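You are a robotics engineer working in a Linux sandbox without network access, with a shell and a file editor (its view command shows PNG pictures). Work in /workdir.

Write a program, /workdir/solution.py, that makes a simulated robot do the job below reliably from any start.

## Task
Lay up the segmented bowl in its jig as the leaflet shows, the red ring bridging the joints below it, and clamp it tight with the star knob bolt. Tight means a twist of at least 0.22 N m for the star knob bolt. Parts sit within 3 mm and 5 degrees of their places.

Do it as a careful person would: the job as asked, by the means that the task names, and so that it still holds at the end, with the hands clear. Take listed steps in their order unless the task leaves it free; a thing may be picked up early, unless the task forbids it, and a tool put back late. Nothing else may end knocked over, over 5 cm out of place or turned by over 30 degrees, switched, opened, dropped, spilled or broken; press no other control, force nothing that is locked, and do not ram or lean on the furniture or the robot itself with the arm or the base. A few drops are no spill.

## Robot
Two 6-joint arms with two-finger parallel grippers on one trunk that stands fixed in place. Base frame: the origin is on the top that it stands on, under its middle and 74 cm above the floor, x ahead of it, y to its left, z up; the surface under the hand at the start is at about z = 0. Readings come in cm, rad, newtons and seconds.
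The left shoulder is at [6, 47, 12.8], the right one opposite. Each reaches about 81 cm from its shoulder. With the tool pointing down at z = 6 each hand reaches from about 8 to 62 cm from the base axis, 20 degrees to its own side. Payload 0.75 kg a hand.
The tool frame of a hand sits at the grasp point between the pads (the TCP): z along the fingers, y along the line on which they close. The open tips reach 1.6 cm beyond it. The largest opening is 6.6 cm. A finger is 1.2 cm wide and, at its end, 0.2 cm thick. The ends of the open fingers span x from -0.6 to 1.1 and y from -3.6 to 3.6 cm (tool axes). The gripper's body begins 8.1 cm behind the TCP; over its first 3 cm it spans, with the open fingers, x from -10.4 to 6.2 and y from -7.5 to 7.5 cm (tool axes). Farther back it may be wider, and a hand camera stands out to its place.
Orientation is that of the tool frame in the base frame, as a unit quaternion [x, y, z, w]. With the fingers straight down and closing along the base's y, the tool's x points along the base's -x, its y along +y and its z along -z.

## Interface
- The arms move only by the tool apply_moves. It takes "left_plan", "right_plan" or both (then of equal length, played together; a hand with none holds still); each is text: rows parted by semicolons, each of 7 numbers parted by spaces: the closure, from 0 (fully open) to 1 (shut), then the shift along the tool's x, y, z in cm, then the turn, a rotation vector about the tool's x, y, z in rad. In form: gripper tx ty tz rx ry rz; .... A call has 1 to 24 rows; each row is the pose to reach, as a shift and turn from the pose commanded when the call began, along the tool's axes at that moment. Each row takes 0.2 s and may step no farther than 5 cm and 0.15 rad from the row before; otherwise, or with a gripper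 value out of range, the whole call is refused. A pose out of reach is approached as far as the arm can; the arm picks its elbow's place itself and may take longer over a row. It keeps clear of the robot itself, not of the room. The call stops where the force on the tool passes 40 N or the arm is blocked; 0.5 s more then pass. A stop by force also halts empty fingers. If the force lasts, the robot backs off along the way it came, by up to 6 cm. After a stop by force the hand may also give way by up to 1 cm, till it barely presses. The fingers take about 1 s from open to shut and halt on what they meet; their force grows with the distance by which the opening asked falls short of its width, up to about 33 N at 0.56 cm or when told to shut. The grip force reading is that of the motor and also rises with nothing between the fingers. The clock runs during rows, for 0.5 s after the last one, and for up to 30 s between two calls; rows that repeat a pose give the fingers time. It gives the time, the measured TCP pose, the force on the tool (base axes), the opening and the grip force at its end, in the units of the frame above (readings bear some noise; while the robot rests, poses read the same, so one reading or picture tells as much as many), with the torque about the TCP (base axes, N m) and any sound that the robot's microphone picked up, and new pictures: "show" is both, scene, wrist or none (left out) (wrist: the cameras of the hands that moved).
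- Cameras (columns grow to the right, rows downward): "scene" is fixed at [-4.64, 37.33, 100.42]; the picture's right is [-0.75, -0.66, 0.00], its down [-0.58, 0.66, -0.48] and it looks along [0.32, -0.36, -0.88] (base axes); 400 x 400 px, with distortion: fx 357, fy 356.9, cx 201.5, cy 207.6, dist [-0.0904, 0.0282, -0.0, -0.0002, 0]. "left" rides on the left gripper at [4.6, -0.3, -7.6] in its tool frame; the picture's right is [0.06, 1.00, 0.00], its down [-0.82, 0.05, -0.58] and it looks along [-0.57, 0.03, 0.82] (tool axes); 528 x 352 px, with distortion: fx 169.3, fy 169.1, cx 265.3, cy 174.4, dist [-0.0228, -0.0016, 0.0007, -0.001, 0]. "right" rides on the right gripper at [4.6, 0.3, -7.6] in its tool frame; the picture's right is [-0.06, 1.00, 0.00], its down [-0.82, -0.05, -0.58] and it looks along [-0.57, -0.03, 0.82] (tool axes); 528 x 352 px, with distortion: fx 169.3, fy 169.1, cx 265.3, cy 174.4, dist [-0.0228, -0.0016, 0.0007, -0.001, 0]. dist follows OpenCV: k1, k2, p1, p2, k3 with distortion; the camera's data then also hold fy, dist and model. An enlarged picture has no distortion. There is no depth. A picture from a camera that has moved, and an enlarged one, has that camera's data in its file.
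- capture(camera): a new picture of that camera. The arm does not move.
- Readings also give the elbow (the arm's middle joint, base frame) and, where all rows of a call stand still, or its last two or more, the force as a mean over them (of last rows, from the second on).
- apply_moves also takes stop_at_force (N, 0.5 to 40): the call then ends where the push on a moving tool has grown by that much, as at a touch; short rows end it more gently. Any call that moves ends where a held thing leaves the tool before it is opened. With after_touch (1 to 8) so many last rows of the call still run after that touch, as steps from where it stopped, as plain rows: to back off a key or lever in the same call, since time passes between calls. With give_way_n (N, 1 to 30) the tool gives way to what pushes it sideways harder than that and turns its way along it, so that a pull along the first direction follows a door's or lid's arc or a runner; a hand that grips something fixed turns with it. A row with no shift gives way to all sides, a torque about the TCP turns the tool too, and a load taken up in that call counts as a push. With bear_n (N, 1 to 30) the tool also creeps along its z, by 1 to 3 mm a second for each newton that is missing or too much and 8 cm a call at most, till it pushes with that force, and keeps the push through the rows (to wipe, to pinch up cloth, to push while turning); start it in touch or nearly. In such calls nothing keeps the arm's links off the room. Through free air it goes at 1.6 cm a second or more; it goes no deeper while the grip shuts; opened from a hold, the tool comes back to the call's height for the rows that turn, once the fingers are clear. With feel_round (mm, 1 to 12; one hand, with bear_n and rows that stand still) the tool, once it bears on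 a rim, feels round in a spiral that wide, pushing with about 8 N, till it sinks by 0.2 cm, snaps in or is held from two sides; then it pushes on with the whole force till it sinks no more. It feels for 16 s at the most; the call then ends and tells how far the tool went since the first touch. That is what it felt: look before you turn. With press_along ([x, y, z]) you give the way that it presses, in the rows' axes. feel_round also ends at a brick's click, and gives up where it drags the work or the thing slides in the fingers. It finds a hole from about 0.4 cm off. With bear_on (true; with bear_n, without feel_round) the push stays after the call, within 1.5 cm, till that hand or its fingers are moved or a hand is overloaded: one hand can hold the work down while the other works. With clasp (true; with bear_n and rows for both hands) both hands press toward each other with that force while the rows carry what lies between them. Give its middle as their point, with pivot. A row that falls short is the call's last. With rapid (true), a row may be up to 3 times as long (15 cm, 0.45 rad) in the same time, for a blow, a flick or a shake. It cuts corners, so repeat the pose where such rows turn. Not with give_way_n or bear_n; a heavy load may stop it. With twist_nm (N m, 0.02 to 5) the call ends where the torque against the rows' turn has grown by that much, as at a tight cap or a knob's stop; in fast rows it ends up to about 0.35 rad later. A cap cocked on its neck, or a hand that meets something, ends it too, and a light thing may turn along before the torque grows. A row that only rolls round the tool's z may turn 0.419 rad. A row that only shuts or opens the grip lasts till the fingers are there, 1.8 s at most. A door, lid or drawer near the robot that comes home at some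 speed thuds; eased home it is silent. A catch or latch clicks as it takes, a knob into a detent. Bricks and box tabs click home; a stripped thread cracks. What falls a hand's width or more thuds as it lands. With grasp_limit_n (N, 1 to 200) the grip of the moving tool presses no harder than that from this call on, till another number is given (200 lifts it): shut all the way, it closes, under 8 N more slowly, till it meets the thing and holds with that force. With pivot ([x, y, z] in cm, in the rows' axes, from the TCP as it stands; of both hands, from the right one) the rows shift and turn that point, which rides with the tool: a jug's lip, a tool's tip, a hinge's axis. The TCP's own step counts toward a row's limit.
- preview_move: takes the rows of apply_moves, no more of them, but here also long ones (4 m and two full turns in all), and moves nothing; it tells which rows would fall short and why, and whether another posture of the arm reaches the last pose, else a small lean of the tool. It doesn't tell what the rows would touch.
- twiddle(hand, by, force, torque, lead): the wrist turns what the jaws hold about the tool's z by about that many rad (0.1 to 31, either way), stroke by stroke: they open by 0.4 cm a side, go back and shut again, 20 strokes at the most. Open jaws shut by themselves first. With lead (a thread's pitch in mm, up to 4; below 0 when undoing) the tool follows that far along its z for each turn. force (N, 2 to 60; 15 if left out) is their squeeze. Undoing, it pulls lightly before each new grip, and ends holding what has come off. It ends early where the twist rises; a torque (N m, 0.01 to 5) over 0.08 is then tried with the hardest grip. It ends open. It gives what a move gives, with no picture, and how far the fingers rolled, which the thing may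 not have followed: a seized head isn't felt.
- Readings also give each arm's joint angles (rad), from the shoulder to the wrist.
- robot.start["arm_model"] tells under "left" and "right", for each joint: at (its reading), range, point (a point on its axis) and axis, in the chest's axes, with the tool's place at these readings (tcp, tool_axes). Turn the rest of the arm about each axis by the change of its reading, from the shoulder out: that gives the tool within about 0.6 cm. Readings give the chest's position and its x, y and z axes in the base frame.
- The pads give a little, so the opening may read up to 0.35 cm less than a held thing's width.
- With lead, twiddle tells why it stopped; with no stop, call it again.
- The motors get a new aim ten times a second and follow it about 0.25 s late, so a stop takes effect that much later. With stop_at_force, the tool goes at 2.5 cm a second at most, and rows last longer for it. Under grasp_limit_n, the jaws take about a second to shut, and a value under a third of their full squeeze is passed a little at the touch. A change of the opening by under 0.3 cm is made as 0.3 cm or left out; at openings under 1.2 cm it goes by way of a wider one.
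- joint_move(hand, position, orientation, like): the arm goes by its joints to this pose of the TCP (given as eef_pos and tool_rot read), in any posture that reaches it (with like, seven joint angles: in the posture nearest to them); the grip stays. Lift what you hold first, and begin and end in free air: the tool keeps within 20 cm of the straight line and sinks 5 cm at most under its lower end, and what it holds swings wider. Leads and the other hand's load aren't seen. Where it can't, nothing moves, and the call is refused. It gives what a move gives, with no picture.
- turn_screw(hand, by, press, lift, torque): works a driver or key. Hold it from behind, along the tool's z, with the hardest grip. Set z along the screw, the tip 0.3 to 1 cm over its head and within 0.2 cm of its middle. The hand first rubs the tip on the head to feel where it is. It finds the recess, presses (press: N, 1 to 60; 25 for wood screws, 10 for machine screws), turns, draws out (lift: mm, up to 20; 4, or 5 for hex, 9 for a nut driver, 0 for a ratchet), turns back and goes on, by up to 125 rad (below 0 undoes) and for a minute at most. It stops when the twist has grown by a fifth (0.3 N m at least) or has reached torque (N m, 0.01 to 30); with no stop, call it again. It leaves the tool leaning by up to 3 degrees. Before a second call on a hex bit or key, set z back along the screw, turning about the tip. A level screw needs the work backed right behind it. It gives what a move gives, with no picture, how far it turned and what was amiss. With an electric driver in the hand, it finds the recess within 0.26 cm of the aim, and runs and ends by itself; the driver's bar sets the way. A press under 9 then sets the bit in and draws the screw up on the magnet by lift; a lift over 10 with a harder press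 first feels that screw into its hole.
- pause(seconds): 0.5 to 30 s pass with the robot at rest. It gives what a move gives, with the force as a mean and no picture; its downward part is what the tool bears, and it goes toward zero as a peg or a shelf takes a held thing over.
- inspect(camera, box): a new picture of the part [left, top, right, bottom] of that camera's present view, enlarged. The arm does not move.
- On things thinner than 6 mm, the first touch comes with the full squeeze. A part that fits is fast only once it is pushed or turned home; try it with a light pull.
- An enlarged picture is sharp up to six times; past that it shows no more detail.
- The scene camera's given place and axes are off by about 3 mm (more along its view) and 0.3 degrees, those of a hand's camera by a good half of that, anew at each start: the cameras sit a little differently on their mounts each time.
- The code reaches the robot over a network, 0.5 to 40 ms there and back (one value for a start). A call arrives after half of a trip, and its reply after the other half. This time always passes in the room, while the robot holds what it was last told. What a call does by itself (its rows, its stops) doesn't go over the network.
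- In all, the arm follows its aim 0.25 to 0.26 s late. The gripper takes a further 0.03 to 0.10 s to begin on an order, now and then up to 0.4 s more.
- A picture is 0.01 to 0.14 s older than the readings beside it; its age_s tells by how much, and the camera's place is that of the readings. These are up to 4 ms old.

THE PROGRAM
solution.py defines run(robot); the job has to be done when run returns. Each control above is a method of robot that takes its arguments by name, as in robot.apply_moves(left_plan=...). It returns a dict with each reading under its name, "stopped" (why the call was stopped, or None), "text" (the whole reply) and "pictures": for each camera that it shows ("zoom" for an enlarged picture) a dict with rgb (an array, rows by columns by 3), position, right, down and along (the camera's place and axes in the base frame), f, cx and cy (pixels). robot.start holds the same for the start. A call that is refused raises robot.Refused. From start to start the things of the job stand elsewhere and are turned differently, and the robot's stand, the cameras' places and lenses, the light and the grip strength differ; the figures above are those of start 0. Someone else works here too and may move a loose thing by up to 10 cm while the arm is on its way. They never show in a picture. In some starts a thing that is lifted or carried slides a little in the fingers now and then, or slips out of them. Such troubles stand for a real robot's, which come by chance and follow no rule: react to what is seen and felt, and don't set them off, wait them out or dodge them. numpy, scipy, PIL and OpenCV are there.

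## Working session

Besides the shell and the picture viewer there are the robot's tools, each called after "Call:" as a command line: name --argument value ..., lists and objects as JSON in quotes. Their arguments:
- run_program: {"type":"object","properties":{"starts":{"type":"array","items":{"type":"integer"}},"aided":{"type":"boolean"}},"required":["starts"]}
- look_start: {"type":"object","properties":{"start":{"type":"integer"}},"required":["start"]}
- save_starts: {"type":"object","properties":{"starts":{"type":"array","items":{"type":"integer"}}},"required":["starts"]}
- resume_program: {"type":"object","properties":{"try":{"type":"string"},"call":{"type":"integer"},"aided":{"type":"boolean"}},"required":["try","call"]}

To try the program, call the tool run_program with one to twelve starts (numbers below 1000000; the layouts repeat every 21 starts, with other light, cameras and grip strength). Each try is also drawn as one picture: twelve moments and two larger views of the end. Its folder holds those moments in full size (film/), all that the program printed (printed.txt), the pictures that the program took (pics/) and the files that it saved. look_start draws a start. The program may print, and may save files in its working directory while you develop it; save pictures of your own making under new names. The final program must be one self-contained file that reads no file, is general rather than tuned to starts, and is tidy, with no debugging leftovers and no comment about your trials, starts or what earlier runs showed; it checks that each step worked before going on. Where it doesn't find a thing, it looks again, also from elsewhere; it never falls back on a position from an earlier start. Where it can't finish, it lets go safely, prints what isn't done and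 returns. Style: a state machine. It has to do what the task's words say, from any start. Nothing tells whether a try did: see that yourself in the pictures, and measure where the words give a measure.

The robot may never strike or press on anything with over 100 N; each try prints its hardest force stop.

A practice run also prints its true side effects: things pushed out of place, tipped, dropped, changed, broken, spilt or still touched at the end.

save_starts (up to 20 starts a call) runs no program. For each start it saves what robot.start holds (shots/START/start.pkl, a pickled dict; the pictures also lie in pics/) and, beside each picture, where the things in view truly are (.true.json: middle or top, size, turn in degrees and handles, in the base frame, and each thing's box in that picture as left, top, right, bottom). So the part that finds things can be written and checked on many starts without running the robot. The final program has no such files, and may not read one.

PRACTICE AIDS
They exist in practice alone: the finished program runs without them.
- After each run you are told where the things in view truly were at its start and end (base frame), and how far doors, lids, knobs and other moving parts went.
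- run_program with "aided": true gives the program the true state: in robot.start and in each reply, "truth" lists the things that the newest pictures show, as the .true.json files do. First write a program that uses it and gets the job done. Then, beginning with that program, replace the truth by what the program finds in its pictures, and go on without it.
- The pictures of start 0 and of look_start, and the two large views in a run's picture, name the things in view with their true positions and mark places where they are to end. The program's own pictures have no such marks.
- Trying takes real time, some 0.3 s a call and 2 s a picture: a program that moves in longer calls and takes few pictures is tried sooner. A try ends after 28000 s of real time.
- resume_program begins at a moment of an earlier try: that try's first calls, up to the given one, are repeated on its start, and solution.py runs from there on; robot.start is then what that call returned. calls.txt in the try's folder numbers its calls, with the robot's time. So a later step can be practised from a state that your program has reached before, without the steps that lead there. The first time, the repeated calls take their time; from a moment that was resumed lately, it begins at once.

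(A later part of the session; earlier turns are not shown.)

```bash
cd /workdir; cat src/4_*.py src/5_*.py
```

```text
# ------------------------------------------------------------------------------------------- vision

Edges = namedtuple("Edges", "points pixels normals offsets contrast weights")


def sample(image, pixels):
    """The image's values at these pixels, which may come in any arrangement."""
    flat = np.float32(pixels).reshape(-1, 2)
    grid = np.resize(flat, (len(flat) // 1024 + 1, 1024, 2))
    values = cv2.remap(image, grid, None, cv2.INTER_LINEAR, borderMode=cv2.BORDER_REPLICATE)
    return values.reshape(-1, *image.shape[2:])[:len(flat)].reshape(*pixels.shape[:-1], *image.shape[2:])


class View:
    """A picture and the pose of its camera. A hand's view also knows where the fingers are in it."""

    def __init__(self, picture, arm=None):
        self.rgb = np.float32(picture["rgb"])
        self.size = np.array(self.rgb.shape[1::-1])
        self.focal = np.array([picture["f"], picture.get("fy", picture["f"])])
        self.centre = np.array([picture["cx"], picture["cy"]])
        self.lens = np.array(picture.get("dist", np.zeros(5)), float)
        self.arm, self.blind = arm, np.zeros(self.rgb.shape[:2], np.uint8)
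        self.pose, self.doubt = arm.camera() if arm else (camera_pose(picture), None)
        smooth = np.log(cv2.GaussianBlur(self.rgb, (0, 0), 0.8) + 8)
        self.warmth, self.light = smooth[..., 0] - smooth[..., 2], smooth.mean(axis=2)
        if arm:
            self.opening = arm.width()
            for side in (-1, 1):
                self.blind_out(finger(self.opening, side), side)

    def blind_out(self, corners, side):
        """Marks what a finger and its carriage hide."""
        tip, knee = self.project(apply(self.tool, corners[:2])), self.project(apply(self.tool, corners[[6, 9]]))
        aside, below = self.focal * [2 * side, 0], self.focal * [0, 2]
        outline = [*tip, knee[0], knee[0] + aside, knee[0] + aside + below, knee[1] + below, knee[1]]
        area = cv2.fillPoly(np.zeros_like(self.blind), [np.int32(outline)], 1)
        margin = int(self.focal[0] / 30) * 2 + 1
        self.blind |= cv2.dilate(area, np.ones((margin, margin), np.uint8))

    @property
    def eye(self):
        return self.pose[:3, 3]

    @property
    def tool(self):
        return self.pose @ inv(self.arm.mount)

    def project(self, points):
        local = (points - self.eye) @ self.pose[:3, :3]
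        x, y = (np.clip(local[..., i] / np.maximum(local[..., 2], 1e-3), -2.3, 2.3) for i in (0, 1))
        k1, k2, p1, p2, _ = self.lens
        square = np.minimum(x * x + y * y, 5)
        radial = 1 + k1 * square + k2 * square ** 2
        bent = [x * radial + 2 * p1 * x * y + p2 * (square + 2 * x * x),
                y * radial + 2 * p2 * x * y + p1 * (square + 2 * y * y)]
        return np.stack(bent, axis=-1) * self.focal + self.centre

    def ground(self, pixels, z):
        """Where the rays through these pixels meet the level z."""
        matrix = np.c_[np.r_[np.diag(self.focal), [[0, 0]]], np.r_[self.centre, 1]]
        plain = cv2.undistortPoints(np.float64(pixels).reshape(-1, 1, 2), matrix, self.lens)[:, 0]
        rays = np.c_[plain, np.ones(len(plain))] @ self.pose[:3, :3].T
        points = self.eye + rays * (z - self.eye[2]) / np.minimum(rays[:, 2:], -1e-3)
        return points.reshape(*np.shape(pixels)[:-1], 3)

    def scale(self, point):
        """Pixels to the centimetre at this point."""
        return self.focal[0] / np.maximum((point - self.eye) @ self.pose[:3, 2], 1.0)

    def box(self, points, margin=0):
        """The part of the picture that these points lie in."""
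        pixels = self.project(points)
        return np.clip([pixels.min(axis=0) - margin, pixels.max(axis=0) + margin], 0, self.size).ravel()

    def shows(self, points, solids=()):
        """Which of these points are in the picture, with neither a finger nor a solid before them."""
        pixels = self.project(points)
        shown = ((pixels > 3) & (pixels < self.size - 4)).all(axis=1)
        if self.arm and shown.any():
            column, row = np.int32(pixels[shown]).T
            between = np.abs(apply(inv(self.tool), points[shown])[:, 1]) < self.opening / 2 + 0.25
            shown[shown] = (between & (row < self.centre[1] + 0.92 * self.focal[1])) | (self.blind[row, column] == 0)
        for planes in solids:
            if not shown.any():
                break
            here, there = points[shown] @ planes[:, :3].T + planes[:, 3] + 0.02, planes @ np.r_[self.eye, 1] + 0.02
            with np.errstate(divide="ignore", invalid="ignore"):
                crossing = here / (here - there)
            enters = np.where(here > there, crossing, 0.004).max(axis=1)
            leaves = np.where(here < there, crossing, 1.0).min(axis=1)
            shown[shown] = np.maximum(enters, 0.004) > leaves
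        return shown

    def edge_points(self, thing):
        """The thing's edge points that face the camera, with their directions and line marks."""
        samples, axes = thing.shape.samples, thing.pose[:3, :3]
        points, along, radius = apply(thing.pose, samples[:, :3]), samples[:, 3:6] @ axes.T, samples[:, 12:13]
        sight = unit(self.eye - points)
        facing = np.maximum(*((samples[:, i:i + 3] @ axes.T * sight).sum(axis=1) for i in (6, 9))) > 0.1
        keep = facing | (radius[:, 0] != 0)
        points = points + radius * unit(np.cross(along, sight))
        return points[keep], along[keep], samples[keep, 13] > 0

    def edges(self, points, along, is_line, reach):
        """Seeks across each edge point, this many pixels either way, for the edge in the picture."""
        pixels = self.project(points)
        runs = (self.project(points + 0.01 * along) - pixels) * 40
        normals = unit(runs) @ [[0, 1], [-1, 0]]
        steps = np.arange(-reach - 2, reach + 2.01, 0.5)
        across = pixels[:, None] + steps[:, None] * normals[:, None]
        profile = np.mean([sample(self.rgb, across + s * unit(runs)[:, None]) for s in (-1.2, 0, 1.2)], axis=0)
        step = norm(profile[:, 5:-1] + profile[:, 4:-2] - profile[:, 2:-4] - profile[:, 1:-5], axis=2) / 2
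        grey = profile.sum(axis=2) / np.sqrt(3)
        valley = (grey[:, 6:] + grey[:, :-6]) / 2 - grey[:, 3:-3]
        strength = np.where(is_line[:, None], valley * (np.minimum(grey[:, 6:], grey[:, :-6]) > grey[:, 3:-3]), step)
        steps, middle = steps[4:-4], strength[:, 1:-1]
        peaks = (middle >= strength[:, :-2]) & (middle > strength[:, 2:]) & (middle > 4)
        merit = peaks * np.clip(middle, 0, 40) ** 0.7 * np.exp(-0.5 * (steps / (0.6 * reach)) ** 2)
        best = merit.argmax(axis=1)
        before, peak, after = (strength[np.arange(len(best)), best + i] for i in range(3))
        offsets = steps[best] + 0.25 * (before - after) / np.minimum(before - 2 * peak + after, -1e-6)
        contrast = np.where(merit.max(axis=1) > 0, peak, 0)
        return Edges(points, pixels, normals, offsets, contrast, np.minimum(norm(runs, axis=1) / 3, 1))

    def slopes(self, edges, origin):
        """How far each edge moves in the picture for a small motion of its thing about the origin."""
        by_shift = np.stack([((self.project(edges.points + 1e-3 * axis) - edges.pixels) * edges.normals).sum(axis=1)
                             for axis in np.eye(3)], axis=1) * 1e3
        return np.c_[by_shift, np.cross(edges.points - origin, by_shift)]

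    def visible_edges(self, things, others=()):
        """The edge points in plain view of each of these things."""
        found = []
        for thing in things:
            points, along, is_line = self.edge_points(thing)
            shown = self.shows(points, [s for o in (*things, *others) if self.may_hide(o, thing) for s in o.solids()])
            found.append((points[shown], along[shown], is_line[shown]))
        return found

    def may_hide(self, other, thing):
        if not other.shape.solids or not thing.shape.solids:
            return False
        a, b = self.project(other.corners()), self.project(thing.corners())
        return (a.min(axis=0) < b.max(axis=0)).all() and (b.min(axis=0) < a.max(axis=0)).all()

    def fit(self, things, others=(), reaches=(6, 4, 3, 2, 2), camera=False):
        """Moves the things, within their doubt, and if asked the camera, till their edges meet the
        picture's. Returns the share of each thing's edges that was found, None for one out of view."""
        starts = [self.pose] + [thing.pose for thing in things]
        prior = inv(block_diag(self.doubt if camera else FIXED, *(thing.doubt for thing in things)))
        moved, support = np.zeros(len(prior)), [None] * len(things)
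        if camera:
            moved[:6] = self.aim(things)
            self.pose = nudge(self.pose, moved[:6])
        for reach in reaches:
            seen = {i: self.edges(*found, reach) for i, found in enumerate(self.visible_edges(things, others))
                    if len(found[0]) >= 8}
            if not seen:
                break
            slopes = []
            for i, edges in seen.items():
                slopes.append(np.zeros((len(edges.points), len(prior))))
                slopes[-1][:, :6] = -self.slopes(edges, self.eye)
                slopes[-1][:, 6 * i + 6:6 * i + 12] = self.slopes(edges, things[i].place)
            slopes, edges = np.vstack(slopes), Edges(*map(np.concatenate, zip(*seen.values())))
            step = np.zeros(len(prior))
            for tolerance in np.maximum(0.45, 0.5 * reach * 0.75 ** np.arange(5)):
                misfit = (edges.offsets - slopes @ step) / tolerance
                weights = edges.weights * np.minimum(edges.contrast / 20, 1) / (1 + misfit ** 2) ** 2 / (2 * tolerance) ** 2
                information = slopes.T @ (slopes * weights[:, None]) + prior
                step = np.linalg.solve(information, slopes.T @ (weights * edges.offsets) - prior @ moved)
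            moved = moved + step
            self.pose = nudge(starts[0], moved[:6])
            for i, thing in enumerate(things):
                thing.pose = nudge(starts[i + 1], moved[6 * i + 6:6 * i + 12])
            met = (np.abs(edges.offsets - slopes @ step) < 1) * np.minimum(edges.contrast / 8, 1)
            shares = np.split(met, np.cumsum([len(e.points) for e in seen.values()])[:-1])
            support = [None] * len(things)
            for i, share in zip(seen, shares):
                support[i] = np.average(share, weights=seen[i].weights + 1e-6)
        if camera and any(support):
            self.doubt = inv(information)[:6, :6]
        return support

    def best_fit(self, thing, starts, others=(), reaches=(6, 4, 3, 2, 2)):
        """Fits the thing from one start after another, till one fits well. Returns its share of edges."""
        best = (0, thing.pose)
        for thing.pose in starts:
            best = max(best, (self.fit([thing], others, reaches)[0] or 0, thing.pose), key=lambda found: found[0])
            if best[0] > 0.85:
                break
        support, thing.pose = best
        return support

    def aim(self, things):
        """The motion of the camera, among all that its doubt allows, that best lays edges on edges."""
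        points, along, is_line = map(np.concatenate, zip(*self.visible_edges(things)))
        if np.sum(~is_line) < 20:
            return np.zeros(6)
        edges = self.edges(points[~is_line], along[~is_line], is_line[~is_line], 1)
        slopes, root = -self.slopes(edges, self.eye), np.linalg.cholesky(self.doubt)
        _, spreads, ways = np.linalg.svd(slopes @ root / np.sqrt(len(slopes)), full_matrices=False)
        grids = [np.linspace(-3, 3, 1 + 2 * min(int(1.8 * s), 12)) if s > 0.56 else [0] for s in spreads[:4]]
        trials = np.array(list(itertools.product(*grids)))
        trials = trials[norm(trials, axis=1) < 3.6] @ ways[:4] @ root.T
        across = edges.pixels[:, None] + np.arange(-90, 91)[:, None] * edges.normals[:, None]
        profile = sample(cv2.GaussianBlur(self.rgb, (0, 0), 2), across)
        strength = np.minimum(norm(np.gradient(profile, axis=1), axis=2), 12) * edges.weights[:, None]
        merit = sum(row[np.clip(np.int32(trials @ slope + 90.5), 0, 180)] for row, slope in zip(strength, slopes))
        return trials[merit.argmax()]

    def outline(self, corners):
        """Pixels a little inside and a little outside the silhouette of a convex piece."""
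        ring = cv2.convexHull(np.float32(self.project(corners)))[:, 0]
        sides = np.roll(ring, -1, axis=0) - ring
        ends = np.cumsum(norm(sides, axis=1))
        stations = (np.arange(40) + 0.5) / 40 * ends[-1]
        side = np.searchsorted(ends, stations)
        pixels = ring[side] + sides[side] - unit(sides[side]) * (ends[side] - stations)[:, None]
        outward = unit(sides[side]) @ [[0, -1], [1, 0]] * max(2.2, 0.2 * self.scale(corners.mean(axis=0)))
        return np.array([pixels - outward, pixels + outward])

    def tint(self, thing):
        """How much redder, yellower and lighter the thing's top is than the table round it."""
        inner, outer = self.outline(thing.corners())
        top, around = (np.log(np.median(sample(self.rgb, pixels), axis=0) + 8)
                       for pixels in (self.project(apply(thing.pose, thing.shape.skin)), 2 * outer - inner))
        red, green, blue = top - around
        return red - green, green - blue, green

    def open_to(self, pixels):
        return ((pixels > 0) & (pixels < self.size - 1)).all(axis=-1) & (sample(self.blind, pixels) == 0)

    def standout(self, thing, offsets=np.zeros((1, 3))):
        """How much of the thing's silhouette shows (up to 1), when shifted by each of these offsets."""
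        moves = (self.project(thing.place + offsets) - self.project(thing.place))[:, None]
        if thing.kind == "bolt":
            knob = self.contrast(thing.corners()[:32], moves, self.light, -0.15)
            return np.minimum(self.rod(thing, moves), knob + 0.15)
        channel, step = (self.light, 0.3) if thing.kind in ("jig", "spacer", "pale") else (self.warmth, 0.15)
        return self.contrast(thing.corners(), moves, channel, step)

    def contrast(self, corners, moves, channel, step):
        pixels = self.outline(corners)[:, None] + moves
        inner, outer = sample(channel, pixels)
        return (np.tanh((inner - outer) / step) * self.open_to(pixels[1])).mean(axis=1)

    def rod(self, bolt, moves):
        """How well a thin rod shows along the bolt's shank, and ends at its tip."""
        axis = apply(bolt.pose, np.outer(np.r_[np.linspace(0.4, SHANK - 1.5, 12), -1, -1.6, -2.2] - TIP, Z))
        sideways = unit(np.cross(bolt.pose[:3, 2], self.eye - axis))
        pixels = self.project(axis + np.multiply.outer([-0.85, 0.85, -0.2, 0, 0.2], sideways))[:, None] + moves
        left, right, *middle = sample(self.light, pixels)
        ridge = np.abs(middle - (left + right) / 2).max(axis=0) - 0.7 * np.abs(left - right)
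        merit = np.tanh(ridge.clip(0) / 0.12) * self.open_to(pixels[3])
        return merit[:, :12].mean(axis=1) - 0.3 * merit[:, 12:].mean(axis=1)

    def match(self, kind, seed, span, rest=None):
        """The best place and turn for a thing of this kind that lies on the table near the seed."""
        rest = RESTS[kind] if rest is None else rest
        grid = np.linspace(-span, span, min(1 + 2 * int(span / 0.25), 21))
        offsets = np.array([(x, y, 0) for x in grid for y in grid])
        best = (-1, None)
        for yaw in np.arange(0, max(PERIODS[kind], 0.01), (3 if kind == "bolt" else 9) * DEG):
            thing = Thing(kind, level(*seed[:2], 0, yaw) @ rest)
            merits = self.standout(thing, offsets)
            if merits.max() > best[0]:
                thing.pose = shift(*offsets[merits.argmax()]) @ thing.pose
                best = (merits.max(), thing)
        return best

    def paint(self, mask, thing, margin=0.3):
        """Clears the thing's silhouette from a mask."""
        if ((thing.corners() - self.eye) @ self.pose[:3, 2]).max() > 1:
            ring = np.int32(cv2.convexHull(np.float32(self.project(thing.corners()))))
            cv2.fillPoly(mask, [ring], 0)
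            cv2.polylines(mask, [ring], True, 0, min(int(2 * margin * self.scale(thing.place)) + 3, 25))

    def seeds(self, mask, z, least):
        """The middles of a mask's patches that are at least so many cm across, the thickest first.
        What the caller clears from the mask meanwhile is left out."""
        for _ in range(40):
            depth = cv2.distanceTransform(np.pad(mask, 1), cv2.DIST_L2, 3)[1:-1, 1:-1]
            _, thickest, _, pixel = cv2.minMaxLoc(depth)
            if thickest < 2:
                return
            point = self.ground(np.array(pixel), z)
            cv2.circle(mask, pixel, int(thickest * 1.3) + 1, 0, -1)
            if 2 * thickest > least * self.scale(point):
                yield point


# -------------------------------------------------------------------------------------------- world

TABLE_AHEAD, TABLE_BEHIND, TABLE_ASIDE, LEAFLET_AHEAD = 39.5, 38.0, 61.0, 20.5
ROBOT_FEET = [((0, 0), 5.0), ((6, 47), 10.5), ((6, -47), 10.5)]
FINGER_BOX = (180, 95, 350, 235)
PROBE = Shape().cylinder(5, 0, 1.5).coloured_at(polygon(0.5, 8), 1.5)


def kinds_of(tint):
    """The kinds of thing that can have this tint."""
    redder, yellower, lighter = tint
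    if redder > 0.4:
        return ["red"]
    kinds = ["dark", "foot"] if lighter < 0.58 and redder > 0.08 else []
    if lighter > 0.25 and redder + yellower > 0.2:
        kinds.append("block")
    if lighter > 0.58:
        kinds += ["pale", "spacer"] if redder + yellower < 0.25 else ["pale"]
    return kinds


class World:
    """What is known of the bench. The jig's place, as the scene camera shows it, is the datum."""

    def __init__(self, link):
        self.link, self.jig, self.leaflet = link, None, None
        self.things, self.unseen, self.last_known = [], [], None

    def all(self):
        return [self.jig, self.leaflet, *self.things]

    def of_kind(self, kind):
        return [thing for thing in self.things if thing.kind == kind]

    def occupant(self, slot):
        return next((thing for thing in self.things if thing.slot is slot), None)

    def missing(self):
        return WANTED - Counter(thing.kind for thing in self.things)

    def on_table(self, points, margin=0.0):
        """Which points lie over the open part of the table."""
        x, y, _ = np.moveaxis(points - self.jig.place, -1, 0)
        free = (x < TABLE_AHEAD - 1 - margin) & (x > margin - TABLE_BEHIND) & (abs(y) < TABLE_ASIDE - 1 - margin)
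        x, y, _ = np.moveaxis(points - self.leaflet.place, -1, 0)
        free &= (x < -margin) | (abs(y) > 21 + margin)
        for centre, radius in ROBOT_FEET:
            free &= norm(points[..., :2] - centre, axis=-1) > radius + margin
        return free

    def forget_views(self):
        """Counts the whole table as not yet seen from a hand."""
        spots = self.jig.place + list(itertools.product((-24, -9, 6, 21), range(-49, 50, 14), [0]))
        self.unseen = list(spots[self.on_table(spots)])

    def picture(self, arm=None, box=None):
        """A new view from a hand's camera, or else the scene camera, enlarged if a box is given."""
        camera = arm.name if arm else "scene"
        if box is None:
            return View(self.link.call("capture", camera=camera)["pictures"][camera], arm)
        return View(self.link.call("inspect", camera=camera, box=[int(v) for v in box])["pictures"]["zoom"], arm)

    def enlarge(self, view, centre, half):
        """A new, enlarged view of the square of table round this point, or None if it is out of view."""
        box = view.box(extrude(polygon(half * np.sqrt(2), 4, EIGHTH) + centre[:2], 0, 3))
        return self.picture(view.arm, box) if min(box[2:] - box[:2]) > 15 else None

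    def find_jig(self):
        """Finds the jig, and the leaflet behind it, with the scene camera."""
        view = self.picture()
        ground = view.ground(np.dstack(np.meshgrid(*map(np.arange, view.size))), RIM)
        near = (abs(ground[..., 0] - 30) < 22) & (abs(ground[..., 1]) < 35)
        bright = np.uint8(near & (view.light > np.median(view.light[near]) + 0.6))
        merit, jig = max((view.match("jig", seed, 7) for seed in view.seeds(bright, RIM, 4)),
                         key=lambda found: found[0], default=(0, None))
        close = merit > 0.5 and self.enlarge(view, jig.place, 14)
        if not close:
            return None
        _, jig = close.match("jig", jig.place, 1.5)
        if (close.fit([jig], reaches=(10, 6, 4, 3, 2))[0] or 0) < 0.4:
            return None
        self.jig = Thing("jig", level(*jig.place, wrap(yaw_of(jig.pose), EIGHTH)), FIXED)
        self.leaflet = Thing("leaflet", self.jig.pose @ shift(LEAFLET_AHEAD), spread(1.5, 1.5, 0, 0, 0, 0.02))
        view.fit([self.leaflet], reaches=(8, 6, 4, 3))
        return view

    def scan(self, view):
        """Goes over the whole table in enlarged pieces of the scene camera's view."""
        for x, y in itertools.product((-17, 13), (-45, -15, 15, 45)):
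            piece = self.enlarge(view, self.jig.place + [x, y, 0], 18)
            if piece:
                self.discover(piece)

    def look(self, arm, held=None, box=None):
        """Takes a hand's picture, and corrects both the arm and the places of the things by it."""
        view = self.picture(arm, box)
        things = [t for t in (self.jig, *self.things) if t is not held and view.scale(t.place) > 3.5]
        before = [thing.pose for thing in things]
        if held:
            held.pose = view.tool @ held.in_hand
        view.support = dict(zip(things, view.fit(things, [self.leaflet, *[held] * bool(held)], camera=True)))
        for thing, old in zip(things, before):
            if (view.support[thing] or 0) < 0.45:
                thing.pose = old
        if max(filter(None, view.support.values()), default=0) > 0.55:
            arm.learn(view.pose, view.doubt)
        else:
            view.pose, view.doubt = arm.camera()
        return view

    def confirm(self, view, thing):
        """Tells whether a close view shows the thing where it should lie. If not, it is sought anew."""
        there = (view.support.get(thing) or 0) > 0.6 and view.standout(thing)[0] > 0.65
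        thing.merit = 1.0
        if not there:
            self.lose(thing)
            self.admit(view, np.zeros_like(view.blind), [view.match(thing.kind, thing.place, 2.5)])
        self.discover(view)
        return there

    def lose(self, thing):
        self.things.remove(thing)
        self.last_known = thing.place
        self.forget_views()

    def weigh_up(self, view, held):
        """Finds how the held thing lies between the fingers."""
        axes = np.kron(np.eye(2), view.tool[:3, :3])
        held.doubt = axes @ GRIPPED @ axes.T
        slides = itertools.product((0, 0.25, -0.25), (0, 0.6), (0, 0.6, -0.6))
        starts = [view.tool @ shift(x, 0, z) @ turn(Y * angle) @ held.in_hand for angle, z, x in slides]
        if view.best_fit(held, starts) < 0.5:
            raise Trouble(f"the {held.kind} part cannot be made out in the fingers")
        held.in_hand = inv(view.tool) @ held.pose

    def sight_bolt(self, view, bolt, others=()):
        """Fits the bolt closely, with the lobes of its knob. Returns the share of its edges found."""
        star = Thing("bolt", bolt.pose, spread(0.3, 0.3, 0.3, 0.025, 0.025, 0.15), STAR_BOLT)
        starts = [bolt.pose @ turn(Z * phase * DEG) for phase in (0, 30, 15, -15)]
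        support = view.best_fit(star, starts, others, reaches=(12, 9, 6, 4, 3, 2))
        bolt.pose = star.pose @ turn(-Z * yaw_of(inv(bolt.pose) @ star.pose))
        return support

    def sight_fingers(self, arm):
        """Corrects the camera's seat on the hand by where it sees the fingertips. Tells if it did."""
        view = self.picture(arm, FINGER_BOX)
        view.blind[:] = 0
        tips = Thing("fingertips", view.tool, spread(0.3, 0.3, 0.3, 0.002, 0.002, 0.002), fingertip_shape(view.opening))
        starts = [view.tool @ shift(*offset) for offset in itertools.product((0, -0.25, 0.25), repeat=3)]
        found = view.best_fit(tips, starts, reaches=(16, 12, 8, 5, 3, 2)) > 0.75
        if found:
            arm.remount(inv(tips.pose) @ view.pose)
        return found

    def discover(self, view):
        """Adds the things that the view shows on the table, and that are not known or not as well."""
        ground = view.ground(np.dstack(np.meshgrid(*map(np.arange, view.size))), 1.5)
        table = np.uint8(self.on_table(ground) & (view.blind == 0))
        if view.arm:
            table &= norm(ground - view.eye, axis=-1) < 50
            self.unseen = [spot for spot in self.unseen if norm(spot - view.eye) > 42
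                           or not view.shows(spot + extrude(polygon(9, 8), 0, 2), self.leaflet.solids()).all()]
        for thing in self.all():
            if thing.merit > 0.85:
                view.paint(table, thing)
        if table.sum() < 2000:
            return
        warmer, lighter = relief(view.warmth, table, 0.2), relief(view.light, table, 0.45)
        patches = table & np.uint8((warmer > 0.18) | (lighter > 0.5))
        for seed in view.seeds(patches, 1.5, 1.5):
            kinds = kinds_of(view.tint(Thing("foot", level(*seed[:2], 0, 0), shape=PROBE)))
            self.admit(view, patches, [view.match(kind, seed, 5 if kind == "foot" else 2.5) for kind in kinds])
        if not any(bolt.merit > 0.75 for bolt in self.of_kind("bolt")):
            patches = table & np.uint8(lighter < -0.2)
            for seed in itertools.islice(view.seeds(patches, 2, 1.0), 12):
                self.admit(view, patches, [view.match("bolt", seed, 1.25)])

    def admit(self, view, patches, matches):
        """Takes the best of these matches as a thing, if it is good and no better one lies there."""
        things = [thing for merit, thing in matches if merit > 0.5 and self.appraise(view, thing)]
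        best = max(things, key=lambda thing: thing.merit, default=None)
        if best:
            view.paint(patches, best)
            rivals = [t for t in self.things if overlap(t, best) or t.kind == best.kind and WANTED[t.kind] == 1]
            if all(rival.merit < best.merit for rival in rivals):
                self.things = [thing for thing in self.things if thing not in rivals] + [best]

    def appraise(self, view, thing):
        """Fits a thing on the table to the view, and tells whether it is really there."""
        view.fit([thing], reaches=(4, 3, 2))
        thing.merit = view.standout(thing)[0] * self.on_table(thing.place, 2.5)
        if thing.kind == "bolt":
            return thing.merit > 0.65
        return thing.merit > 0.72 and thing.kind in kinds_of(view.tint(thing))


def relief(channel, table, mottle):
    """How far each pixel's value lies above that of the table round it."""
    channel = channel - np.median(channel[table > 0])
    weight = np.float32(table * (np.abs(channel) < mottle))
    total, count = (cv2.blur(cv2.blur(image, (61, 61)), (61, 61)) for image in (channel * weight, weight))
    return channel - total / (count + 1e-3)


def overlap(thing, other):
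    """Whether two things would take up the same room."""
    return any(outside(planes, a.corners().mean(axis=0)) < 1 for a, b in ((thing, other), (other, thing))
               for planes in b.solids())
```

```bash
cd /workdir; cat src/6_*.py; for f in dev/x3.py dev/resume.py dev/snap.py dev/logwrap.py dev/replay.py dev/pics.py dev/r1.py dev/common.py dev/ed.py; do echo "## $f"; cat $f; done
```

```text
# ------------------------------------------------------------------------------------------ planner

INWARD_LIMIT = 76.3 * DEG
HOVER, LIFT, RELAY_COST = 7.0, 5.0, 8.0
PAD = (0.2, 0, 1.1)
PALM = np.array([(x, s * y) for x, y in ((6.2, 4), (3.5, 7.5), (-4, 7.5), (-10.4, 3.5)) for s in (-1, 1)])
BODY = np.vstack([extrude(PALM, -8.1, -12), extrude([(-12.5, -3), (-12.5, 3)], -11, -15),
                  extrude(polygon(4.5, 8), -12, -24)])
KNUCKLES = extrude([(x, y) for x in (-2.5, 2.5) for y in (-7, 7)], -5.8, -8.1)


class Room:
    """The obstacles as points, to tell which postures and ways are clear."""

    hulls = {}

    def __init__(self, world, without=None):
        self.world = world
        face = [(12 * t + back, y, 29 * t) for t in np.linspace(0, 1, 14) for y in np.linspace(-21, 21, 18)
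                for back in (np.linspace(0, 20 * (1 - t), 6) if abs(y) == 21 else [0])]
        columns = [(centre, radius, z) for centre, _ in ROBOT_FEET[1:]
                   for radius, z in ((10.5, 1), (8.5, 4), (8.5, 8), (8.5, 12), (8, 16))]
        columns += [((0, 0), 5 if z < 8 else 3.2, z) for z in range(1, 45, 3)]
        self.points = np.vstack([apply(world.leaflet.pose, face)]
                                + [extrude(polygon(r, int(r * 3)) + c, z, z)[:int(r * 3)] for c, r, z in columns]
                                + [apply(t.pose, np.vstack([t.shape.samples[::2, :3], t.shape.corners, t.shape.skin]))
                                   for t in (world.jig, *world.things) if t is not without])

    def hand(self, opening):
        key = round(opening, 1)
        if key not in self.hulls:
            pieces = [finger(key, -1), finger(key, 1), KNUCKLES, BODY]
            self.hulls[key] = [(points, hull(points)) for points in pieces]
        return self.hulls[key]

    def gap(self, corners, planes, frame, points, floor):
        """How far a convex piece in this pose stays from the points, the floor and the walls, at least."""
        placed = apply(frame, corners)
        x, y, z = (placed - self.world.jig.place).T
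        gap = min(z.min() - floor, TABLE_AHEAD - x.max(), TABLE_ASIDE + y.min(), TABLE_ASIDE + 10 - y.max(), 3.0)
        near = points[((points > placed.min(axis=0) - 3) & (points < placed.max(axis=0) + 3)).all(axis=1)]
        return min(gap, outside(planes @ inv(frame), near).min()) if len(near) else gap

    def free_for(self, thing, frame, gap):
        return all(self.gap(corners, planes, frame, self.points, -3) > gap for corners, planes in thing.shape.solids)

    def clearance(self, tool, opening, held=None, floor=0.0):
        """The gaps round the fingers, with what they hold, and round the rest of the hand."""
        points = self.points[norm(self.points[:, :2] - tool[:2, 3], axis=1) < 32]
        gaps = [self.gap(corners, planes, tool, points, floor) for corners, planes in self.hand(opening)]
        load = [self.gap(corners, planes, tool @ held.in_hand, points, floor)
                for corners, planes in held.shape.solids] if held else []
        return min(gaps[:2] + load), min(gaps[2:])

    def route(self, arm, goal, held=None):
        """Joint angles along a clear way to the goal, raised and drawn in as far as need be."""
        def gaps(q):
            return self.clearance(arm.forward(q)[0], max(arm.opening, arm.width()), held, floor=3.0)

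        start = arm.joints()
        times = np.linspace(0, 1, max(len(arm.steps(start, goal)) + 1, 5))[1:-1]
        tool, jacobian, _ = arm.chain((start + goal) / 2)
        inward = unit(np.r_[(arm.shoulder - tool[:3, 3])[:2], 0])
        needed = np.minimum(np.minimum(gaps(start), gaps(goal)) - 0.2, [1.5, 1.2])
        for lift, pull in ((0, 0), (1.5, 0), (3, 0), (3, 5), (7, 0), (7, 6), (5, 12), (13, 6), (13, 14), (7, -6), (20, 10)):
            bulge = np.linalg.solve(jacobian.T @ jacobian + np.eye(6), jacobian[:3].T @ (lift * Z + pull * inward))
            bulge[3:] = 0, -bulge[1] - bulge[2], 0
            path = start + np.outer(times, goal - start) + np.outer(np.sin(np.pi * times) ** 0.7, bulge)
            if all(allowed(arm, q, 0) and (gaps(q) >= needed).all() for q in path):
                return [*path, goal]
        raise Trouble(f"no clear way for the {arm.name} arm")

    def strain(self, arm, tool, opening, finger_gap=1.2):
        """How awkward a pose is for the arm, or None if it is out of reach or not clear."""
        q = arm.solve(tool)
        if q is None or q[2] < 0.5 or q[4] < 0.45 or not allowed(arm, q - arm.errors[:6], 0.06):
            return None
        fingers, body = self.clearance(tool, opening)
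        if fingers < finger_gap or body < 1.0:
            return None
        return (max(0.8 - q[2], 0) * 2 + max(0.9 - q[4], 0) * 2 + max(abs(q[5]) - 2.6, 0)
                + max(2.5 - body, 0) * 0.6 + max(0.3 - INWARD_LIMIT + q[0] * arm.side - 0.2, 0) * 4)

    def vantage(self, arm, point, distance, heading=None):
        """A pose from which the hand's camera sees this point well, facing this way if one is given."""
        bearing = np.arctan2(*(point - arm.shoulder)[1::-1])
        sight = arm.mount[:3, 3] + distance * unit(np.array([-0.17, 0, 1]))
        leans = [(0, 0)] + [axis * angle * DEG for axis in polygon(1, 8, bearing) for angle in (12, 24, 36)]
        found = []
        for yaw, lean in itertools.product(np.arange(-150, 151, 30) * DEG, leans):
            tool = turn([*lean, 0]) @ turn(Z * (bearing + yaw)) @ DOWN
            tool[:3, 3] = point - tool[:3, :3] @ sight
            strain = self.strain(arm, tool, arm.opening, 2.5)
            if strain is not None:
                wanted = -arm.joints()[5] if heading is None else heading
                found.append((strain + 2 * norm(lean) + abs(yaw - wanted) * (0.3 if heading is None else 1), len(found), tool))
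        if not found:
            raise Trouble(f"the {arm.name} camera cannot be brought to see the place")
        return min(found)[2]


def allowed(arm, q, margin):
    """Whether these motor angles are within the joints' ranges and keep the arm off the trunk."""
    low, high = arm.limits.T
    return (q > low + margin).all() and (q < high - margin).all() and q[0] * arm.side < INWARD_LIMIT - margin / 4



class Grasp:
    """A way to take a kind of thing from above. The pads close along a heading across a point of the
    thing as it lies on a level top, and the lowest corner of their tips comes to that point's height.
    It is good enough to "seat" the thing in the jig, only to "carry" it aside, or only to "slide" it."""

    def __init__(self, kind, point, heading, lean, opening, width, use, cost=0.0):
        tool = turn(Z * heading * DEG) @ DOWN @ turn(Y * lean * DEG)
        lowest = apply(tool, finger(opening, 1)[:2])[:, 2].min()
        tool[:3, 3] = np.subtract(point, [*apply(tool, PAD)[:2], lowest])
        self.in_hand, self.opening, self.width = inv(tool) @ RESTS[kind], opening, width
        self.use, self.cost = use, cost + (lean / 40) ** 2


def segment_grasps(kind, width):
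    """Square across the faces; to slide the segment, also askew or by its slanted ends."""
    return ([Grasp(kind, (0, 0, 0.9), heading, lean, width + room, width, "seat" if abs(lean) < 40 else "carry", cost)
             for heading in (-90, 90) for lean in range(-48, 49, 12) for room, cost in ((1.4, 0), (0.7, 1.5))]
            + [Grasp(kind, (x, 0, 0.8), heading + flip, lean, FULL_OPENING, None, "slide", abs(heading) % 65 / 20)
               for x, heading in ((-1.3, 0), (-1.3, -8), (-1.3, 8), (0, -65), (0, 65)) for flip in (0, 180)
               for lean in range(-48, 49, 8)])


GRASPS = {
    "dark": segment_grasps("dark", BIG_WIDTH),
    "pale": segment_grasps("pale", BIG_WIDTH),
    "red": segment_grasps("red", RED_WIDTH),
    "foot": [Grasp("foot", (0, 0, 1.65), 0, lean, 6.2, 4.6, "seat") for lean in (-30, -15, 0, 15, 30)],
    "spacer": [Grasp("spacer", (0, 0, 0.35), 0, lean, 4.8, 3.4, "seat") for lean in (-30, -15, 0, 15, 30)],
    "bolt": [Grasp("bolt", (0, 0, 0.7), heading, lean, 5.6, 4.0, "seat" if heading == 0 and -40 < lean < 0 else "carry")
             for heading in (0, 180) for lean in range(-45, 46, 15)],
}
Move = namedtuple("Move", "thing arm grasp source target slot")


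class Planner:
    """Chooses which arm takes which thing, how, and whether it has to be set aside on the way."""

    def __init__(self, world, arms):
        self.world, self.arms, self.failures = world, arms, Counter()

    def ways(self, kind, *uses):
        return [(arm, grasp) for arm in self.arms for grasp in GRASPS[kind] if grasp.use in uses]

    def holds(self, room, poses, ways, lift):
        """For each of these ways (an arm and a grasp) that works at one of the poses: its cost and that pose."""
        found = {}
        for (arm, grasp), frame in itertools.product(ways, poses):
            tool = frame @ inv(grasp.in_hand)
            cost = room.strain(arm, tool, grasp.opening, 0.12)
            others = (tool @ shift(z=-HOVER), shift(z=lift) @ tool)
            if cost is not None and all(room.strain(arm, other, grasp.opening, 0.12) is not None for other in others):
                cost += grasp.cost / 2 + 0.03 * abs(arm.solve(tool)[5]) + self.failures[arm, grasp]
                if cost < found.get((arm, grasp), [np.inf])[0]:
                    found[arm, grasp] = (cost, frame)
        return found

    def picks(self, thing):
        ways = self.ways(thing.kind, "seat", "carry")
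        return self.holds(Room(self.world, thing), alike(thing.kind, thing.pose), ways, LIFT)

    def seats(self, slot):
        room = Room(self.world, self.world.occupant(slot))
        return self.holds(room, alike(slot.kind, slot.pose, upright=True), self.ways(slot.kind, "seat"), 3.4)

    def choose(self, things, slots, busy):
        """The next move, such that as many things as can be go straight to their slots."""
        picks, seats = [self.picks(thing) for thing in things], [self.seats(slot) for slot in slots]
        costs, ways = np.zeros((len(things), len(slots))), {}
        for (i, thing), (j, slot) in itertools.product(enumerate(things), enumerate(slots)):
            direct = {way: picks[i][way][0] + seats[j][way][0] + 0.3 * (way[0] is not busy)
                      for way in picks[i] if way in seats[j]}
            ways[i, j] = min(direct, key=direct.get, default=None)
            costs[i, j] = direct.get(ways[i, j], RELAY_COST * (1 + (not picks[i]) + 9 * (not seats[j])))
            costs[i, j] += (100 * max(0.88 - thing.merit, 0) - 20 * (thing.slot is slot)
                            + 0.01 * norm(thing.place - slot.pose[:3, 3]))
        for i, j in sorted(zip(*linear_sum_assignment(costs)), key=costs.__getitem__):
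            way = ways[i, j]
            if way:
                return Move(things[i], *way, picks[i][way][1], seats[j][way][1], slots[j])
            move = self.relay(things[i], picks[i], seats[j]) if picks[i] else self.slide(things[i])
            if move:
                return move
        raise Trouble(f"no {slots[0].kind} part can be brought to its place")

    def relay(self, thing, picks, seats):
        """A move to a free place on the table from where the thing can go on to its slot."""
        picks, seats = cheapest(picks, 8), cheapest(seats, 8)
        room, options = Room(self.world, thing), []
        for tried, frame in enumerate(self.free_places(room, thing, self.world.jig.place)):
            poses = alike(thing.kind, frame)
            firsts = self.holds(room, poses, picks, LIFT)
            seconds = firsts and self.holds(room, poses, seats, LIFT)
            if seconds:
                onward = min(seconds[way][0] + seats[way][0] for way in seconds)
                options += [(picks[way][0] + cost + onward, way, target) for way, (cost, target) in firsts.items()]
            if options and (tried > 60 or not PERIODS[thing.kind] or min(option[0] for option in options) < 1.2):
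                break
        if options:
            _, way, target = min(options, key=lambda option: option[0])
            return Move(thing, *way, picks[way][1], target, None)

    def slide(self, thing):
        """A move that slides a thing which cannot be gripped well along the table to where it can."""
        room = Room(self.world, thing)
        grips = cheapest(self.holds(room, [thing.pose], self.ways(thing.kind, "slide"), 0), 8)
        steps = itertools.product(range(-9, 10, 3), range(-9, 10, 3), [0], [0], [0], np.arange(-90, 91, 30) * DEG)
        for motion in sorted(map(np.array, steps), key=lambda step: norm(step[:2]) + 4 * abs(step[5])) * bool(grips):
            sweep = [nudge(thing.pose, motion * part) for part in (0.25, 0.5, 0.75, 1)]
            if all(self.world.on_table(frame[:3, 3], 3) and room.free_for(thing, frame, 0.4) for frame in sweep):
                ways = grips
                for frame in sweep:
                    ways = self.holds(room, [frame], ways, 0)
                picks = ways and self.holds(room, sweep[-1:], self.ways(thing.kind, "seat"), LIFT)
                if picks and min(cost for cost, _ in picks.values()) < 0.9:
                    return Move(thing, *min(ways, key=lambda way: ways[way][0] + grips[way][0]), thing.pose, sweep[-1], None)

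    def set_aside(self, move):
        """The move that puts the held thing down on the nearest free place."""
        room = Room(self.world, move.thing)
        for frame in self.free_places(room, move.thing, move.arm.tool()[:3, 3]):
            for _, target in self.holds(room, alike(move.thing.kind, frame), [(move.arm, move.grasp)], LIFT).values():
                return move._replace(target=target, slot=None)
        raise Trouble(f"there is no free place for the {move.thing.kind} part")

    def free_places(self, room, thing, near):
        """Poses in which the thing could lie on the table with room to spare, the nearest first."""
        grid = np.array(list(itertools.product(np.arange(14, 54, 3.0), np.arange(-45, 46, 3.0), [0])))
        low = room.points[room.points[:, 2] < 8, :2]
        for spot in sorted(grid[self.world.on_table(grid, 5)], key=lambda spot: norm(spot - near)):
            if norm(spot - self.world.jig.place) > 13 and norm(low - spot[:2], axis=1).min() > 3.5:
                for yaw in np.arange(0, max(PERIODS[thing.kind], 0.01), 30 * DEG):
                    frame = level(*spot, yaw) @ RESTS[thing.kind]
                    if room.free_for(thing, frame, 2):
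                        yield frame


def cheapest(holds, count):
    return dict(sorted(holds.items(), key=lambda item: item[1][0])[:count])


def alike(kind, frame, upright=False):
    """The poses that are as good as this one: a round thing may be turned about its axis."""
    if not PERIODS[kind] or kind == "bolt" and upright:
        return [frame @ turn(Z * yaw) for yaw in np.arange(0, 360, 20) * DEG]
    return [frame]
## dev/x3.py
def _run(robot):
    J=restore(robot); t,a,g,src,target,slot=J.move; W=J.world
    J.aim_bolt(); J.insert_bolt(); J.release()
    def sight():
        v=W.look(a); z=W.look(a,None,v.box(t.corners(),25)); s=W.sight_bolt(z,t,[k for k in W.things if k.slot and k is not t]); print('knob',round(s,2),(t.place-W.jig.place).round(2),(t.pose[:2,2]/DEG).round(1))
    t.doubt=FIXED; sight()
    b=np.arctan2(*(t.place-a.shoulder)[1::-1]); T=level(*t.place[:2],t.place[2]+.8,b)@DOWN
    J.go(a,shift(z=5)@T); sight(); T=level(*t.place[:2],t.place[2]+.8,b)@DOWN
    a.settle(shift(z=2.5)@T,.1); a.settle(T,.08); W.picture(a)
    for i in range(3):
        r=J.link.call('twiddle',hand=a.name,by=12,force=15,torque=.32,lead=1.25); print(r['time'],(a.tool()[:3,3]-W.jig.place).round(2),a.width(),r['stopped'],{k:v for k,v in r.items() if not k.startswith(('left','right_','chest','right joints')) and k not in('text','pictures','time','stopped','wall')}); W.picture(a)
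        if i==0 and 0: break
## dev/resume.py


class U(pickle.Unpickler):
    def persistent_load(s,p): return globals()[p[1]] if p[0]=='class' else s.link if p[0]=='link' else SHAPES[p[1]]
def restore(robot,path='/workdir/dev/snap.pkl'):
    u=U(open(path,'rb')); u.link=Link(robot); J=object.__new__(Job); J.__dict__.update(u.load()); return J
## dev/snap.py
# snap.py RUN CALL : pickles the Job at the state boundary that ends at this call -> /workdir/dev/snap.pkl
from replay import *
G={}; N=int(sys.argv[2])
class P(pickle.Pickler):
    def persistent_id(s,o):
        t=type(o).__name__
        if isinstance(o,type) and G.get(o.__name__) is o and o.__name__ in('Arm','World','Thing','Slot','Planner','Move','Grasp','Shape'): return ('class',o.__name__)
        if t=='Link': return ('link',)
        if t=='Shape':
            for k,v in G['SHAPES'].items():
                if v is o: return ('shape',k)
    def reducer_override(s,o):
        if type(o).__name__=='Move': return (type(o),tuple(o))
        if type(o).__name__ in('Arm','World','Thing','Slot','Planner','Grasp','Shape'): return (object.__new__,(type(o),),{k:v for k,v in o.__dict__.items() if k!='picture'})
        return NotImplemented
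def hook(J,n,i0):
    if J.R.i>=N:
        print('snap after',n,'at call',J.R.i)
        P(open('/workdir/dev/snap.pkl','wb')).dump({k:v for k,v in J.__dict__.items() if not callable(v) and k not in('R','views')}); raise End('done')
replay(sys.argv[1],hook,G=G)
## dev/logwrap.py


import pickle, time, traceback
class Logged:
    def __init__(s,r): s.r=r; s.start=r.start; s.Refused=r.Refused; s.log=[('start',{},dict(r.start))]
    def __getattr__(s,n):
        def f(**kw):
            t=time.time()
            try: r=getattr(s.r,n)(**kw)
            except s.Refused as e: s.log.append((n,kw,{'refused':str(e)})); raise
            s.log.append((n,kw,dict(r,wall=(t,time.time())))); return r
        return f
_run=run
def run(robot):
    L=Logged(robot)
    try: _run(L)
    except Exception: print(traceback.format_exc()[-900:])
    finally: pickle.dump(L.log,open('log.pkl','wb'))
## dev/replay.py
# replays a run's log through that run's own solution.py (or src with cur=True), calling hook(job,state_name,i) after each state
import glob,pickle,sys,time,numpy as np,cv2
np.set_printoptions(precision=2,suppress=True,linewidth=220)
class End(BaseException): pass
class Replay:
    class Refused(Exception): pass
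    def __init__(s,L): s.L=L; s.i=0; s.start=L[0][2]
    def __getattr__(s,n):
        def f(**kw):
            if s.i+1>=len(s.L): raise End('log ends')
            if s.L[s.i+1][0]!=n: raise End(f'diverged at {s.i+1}: {n} vs {s.L[s.i+1][0]}')
            s.i+=1; r=s.L[s.i][2]
            if 'refused' in r: raise s.Refused(r['refused'])
            return r
        return f
def replay(run,hook=None,cur=False,G=None,quiet=False):
    d=sorted(glob.glob('/workdir/runs/'+run))[-1]; L=pickle.load(open(d+'/log.pkl','rb')); G={} if G is None else G
    if cur:
        for f in sorted(glob.glob('/workdir/src/*.py')): exec(compile(open(f).read(),f,'exec'),G)
    else: exec(compile(open(d+'/solution.py').read().split('import pickle, time, traceback')[0],d+'/solution.py','exec'),G)
    R=Replay(L); J=G['Job'](R); J.R=R; J.views=[]; pic=J.world.picture
    if quiet: G['print']=lambda *a,**k: None
    def picture(*a,**k):
        v=pic(*a,**k); v.i=R.i; v.prior=v.pose; J.views=J.views[-3:]+[v]; return v
    J.world.picture=picture
    import inspect
    names=[n for n in G['Job'].__dict__ if callable(G['Job'].__dict__[n]) and f'self.{n}' in ''.join(l for l in open(d+'/solution.py').read().replace(f'self.{n}(','').splitlines(True)) and n!='run']
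    for n in names:
        def mk(n,f):
            def w():
                i0=R.i
                try: return f()
                finally:
                    if hook: hook(J,n,i0)
            w.__name__=n; return w
        setattr(J,n,mk(n,getattr(J,n)))
    try: J.run()
    except End as e: print('END',e)
    return J
def tile(ims,cols,name='a',size=None):
    h=max(i.shape[0] for i in ims); w=max(i.shape[1] for i in ims)
    ims=[np.pad(i,((0,h-i.shape[0]),(0,w-i.shape[1]),(0,0))) for i in ims]; ims+=[ims[0]*0]*(-len(ims)%cols)
    im=np.vstack([np.hstack(ims[i:i+cols]) for i in range(0,len(ims),cols)])
    if size: im=cv2.resize(im,None,fx=size,fy=size,interpolation=cv2.INTER_AREA)
    cv2.imwrite(f'/workdir/v/{name}.png',im[:,:,::-1])
def draw(view,things,k=2,others=(),gain=1.0,crop=None,label=''):
    im=np.uint8(np.clip(view.rgb*gain,0,255)); im=cv2.resize(im,None,fx=k,fy=k,interpolation=cv2.INTER_CUBIC)
    for t,(p,_,_) in zip(things,view.visible_edges(things,others)):
        for u in view.project(p): cv2.circle(im,tuple(int(v) for v in ((u+.5)*k-.5)*16),10,(0,255,0),-1,cv2.LINE_AA,4)
    if crop: im=im[int(crop[1]*k):int(crop[3]*k),int(crop[0]*k):int(crop[2]*k)].copy()
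    cv2.putText(im,f'{getattr(view,"i","")} {label}',(3,14),0,.5,(255,255,0),1); return im
## dev/pics.py
# pics.py RUN first last [cols]: list calls and tile the hand pictures in that range
from replay import *
L=pickle.load(open(sorted(glob.glob('/workdir/runs/'+sys.argv[1]))[-1]+'/log.pkl','rb')); a,b=int(sys.argv[2]),int(sys.argv[3]); ims=[]
for i,(n,k,r) in list(enumerate(L))[a:b]:
    if n in('capture','inspect'):
        im=list(r['pictures'].values())[0]['rgb'].copy(); cv2.putText(im,str(i),(3,16),0,.6,(255,255,0),2); ims.append(im)
    elif 'refused' in r: print(i,n,r)
    else:
        h=k.get('hand') or ('left' if 'left_plan' in k else 'right'); print(i,n[:5],h[0],r['time'],r[h+'_eef_pos'],'w',r[h+'_grip_width'],r[h+'_grip_force'],'F',r[h+'_wrist_force'],(r['stopped'] or '')[:90])
if ims: tile(ims[:12],3,size=.8)
## dev/r1.py
from replay import *
G={}; ims=[]
def hook(J,n,i0):
    m=J.move; d=G['difference']; inv=np.linalg.inv; S=np.array([10,10,10,57.3,57.3,57.3]); r=J.link.readings
    if n=='survey': print('survey',dict(J.world.missing()),[(t.kind,t.place[:2].round().tolist(),round(float(t.merit),2)) for t in J.world.things if t.merit<.85]); return
    if not m or n=='choose': return
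    v=J.views[-1]; t=m.thing; s=f'{J.R.i:4d} {n:9s}{t.kind:6s}{m.arm.name[0]} '
    if n in('approach','carry','check') and v.i>i0:
        s+=f'sup {v.support.get(t) or 0:.2f} jig {v.support.get(J.world.jig) or 0:.2f} cam {d(v.pose,v.prior)*S} '
        ims.append(draw(v,[J.world.jig,*J.world.things],2,crop=(120,60,410,320),label=n,gain=1.3))
    if n=='approach': s+=f'stand {v.standout(t)[0]:.2f}'
    if n=='approach': s+=f' {m.grasp.use} {t.place} {G["yaw_of"](t.pose)*57.3:.0f}'
    if n=='grip': s+=f'w {m.arm.width()} {d(t.in_hand,m.grasp.in_hand)*S if t.in_hand is not None else ""}'
    if n=='carry': s+=f'inhand {d(t.in_hand,m.grasp.in_hand)*S}'
    if n=='seat': s+=f'calls {J.R.i-i0} at {d(inv(m.target)@m.arm.tool()@t.in_hand,np.eye(4))*S} F {r[m.arm.name+"_wrist_force"]}'
    if n=='check': s+=f'off {d(inv(m.target)@t.pose,np.eye(4))*S}'
    print(s)
J=replay(sys.argv[1],hook,G=G)
a,b=(int(x) for x in sys.argv[2:4]) if len(sys.argv)>2 else (0,9)
tile(ims[a:b],3,size=.8)
## dev/common.py
import glob,pickle,json,sys,time
for f in sorted(glob.glob('/workdir/src/*.py')): exec(compile(open(f).read(),f,'exec'))
np.set_printoptions(precision=2,suppress=True,linewidth=200)
def tile(ims,cols,name='a',size=None):
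    h=max(i.shape[0] for i in ims); w=max(i.shape[1] for i in ims)
    ims=[np.pad(i,((0,h-i.shape[0]),(0,w-i.shape[1]),(0,0))) for i in ims]; ims+=[ims[0]*0]*(-len(ims)%cols)
    im=np.vstack([np.hstack(ims[i:i+cols]) for i in range(0,len(ims),cols)])
    if size: im=cv2.resize(im,None,fx=size,fy=size,interpolation=cv2.INTER_AREA)
    cv2.imwrite(f'/workdir/v/{name}.png',im[:,:,::-1])
def load(p): return pickle.load(open(sorted(glob.glob('/workdir/runs/'+p+'/log.pkl'))[-1],'rb'))
def draw(view,things,k=2,others=(),gain=1.0):
    im=np.uint8(np.clip(view.rgb*gain,0,255)); im[...,2]=np.where(view.blind>0,im[...,2]//2+70,im[...,2]); im=cv2.resize(im,None,fx=k,fy=k,interpolation=cv2.INTER_CUBIC)
    for t,(p,_,_) in zip(things,view.visible_edges(things,others)):
        for u in view.project(p): cv2.circle(im,tuple(int(v) for v in ((u+.5)*k-.5)*16),12,(0,255,0),-1,cv2.LINE_AA,4)
        if len(p): cv2.putText(im,t.kind[:2],tuple(int(v) for v in view.project(p).mean(0)*k),0,.4,(0,255,255),1)
    return im
class Fake:
    Refused=KeyError
    def __init__(s,L): s.start=L[0][2]
def truth(s):
    out=[]
    for c in('scene','left','right'):
        for t in json.load(open(f'/workdir/shots/{s%21}/pics/000_{c}.true.json'))['things']:
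            k='foot' if 'foot' in t['name'] else t['name'].split()[0]
            if k in SHAPES and not any(norm(o.place[:2]-t['centre'][:2])<1 for o in out): out.append(Thing(k,level(*t['centre'][:2],0,t['yaw']*DEG)@RESTS[k]))
    return out
## dev/ed.py
def sub(path, a, b):
    path='/workdir/src/'+[f for f in __import__('os').listdir('/workdir/src') if f.startswith(str(path))][0]
    s=open(path).read(); assert s.count(a)==1,(path,a,s.count(a)); open(path,'w').write(s.replace(a,b))
```

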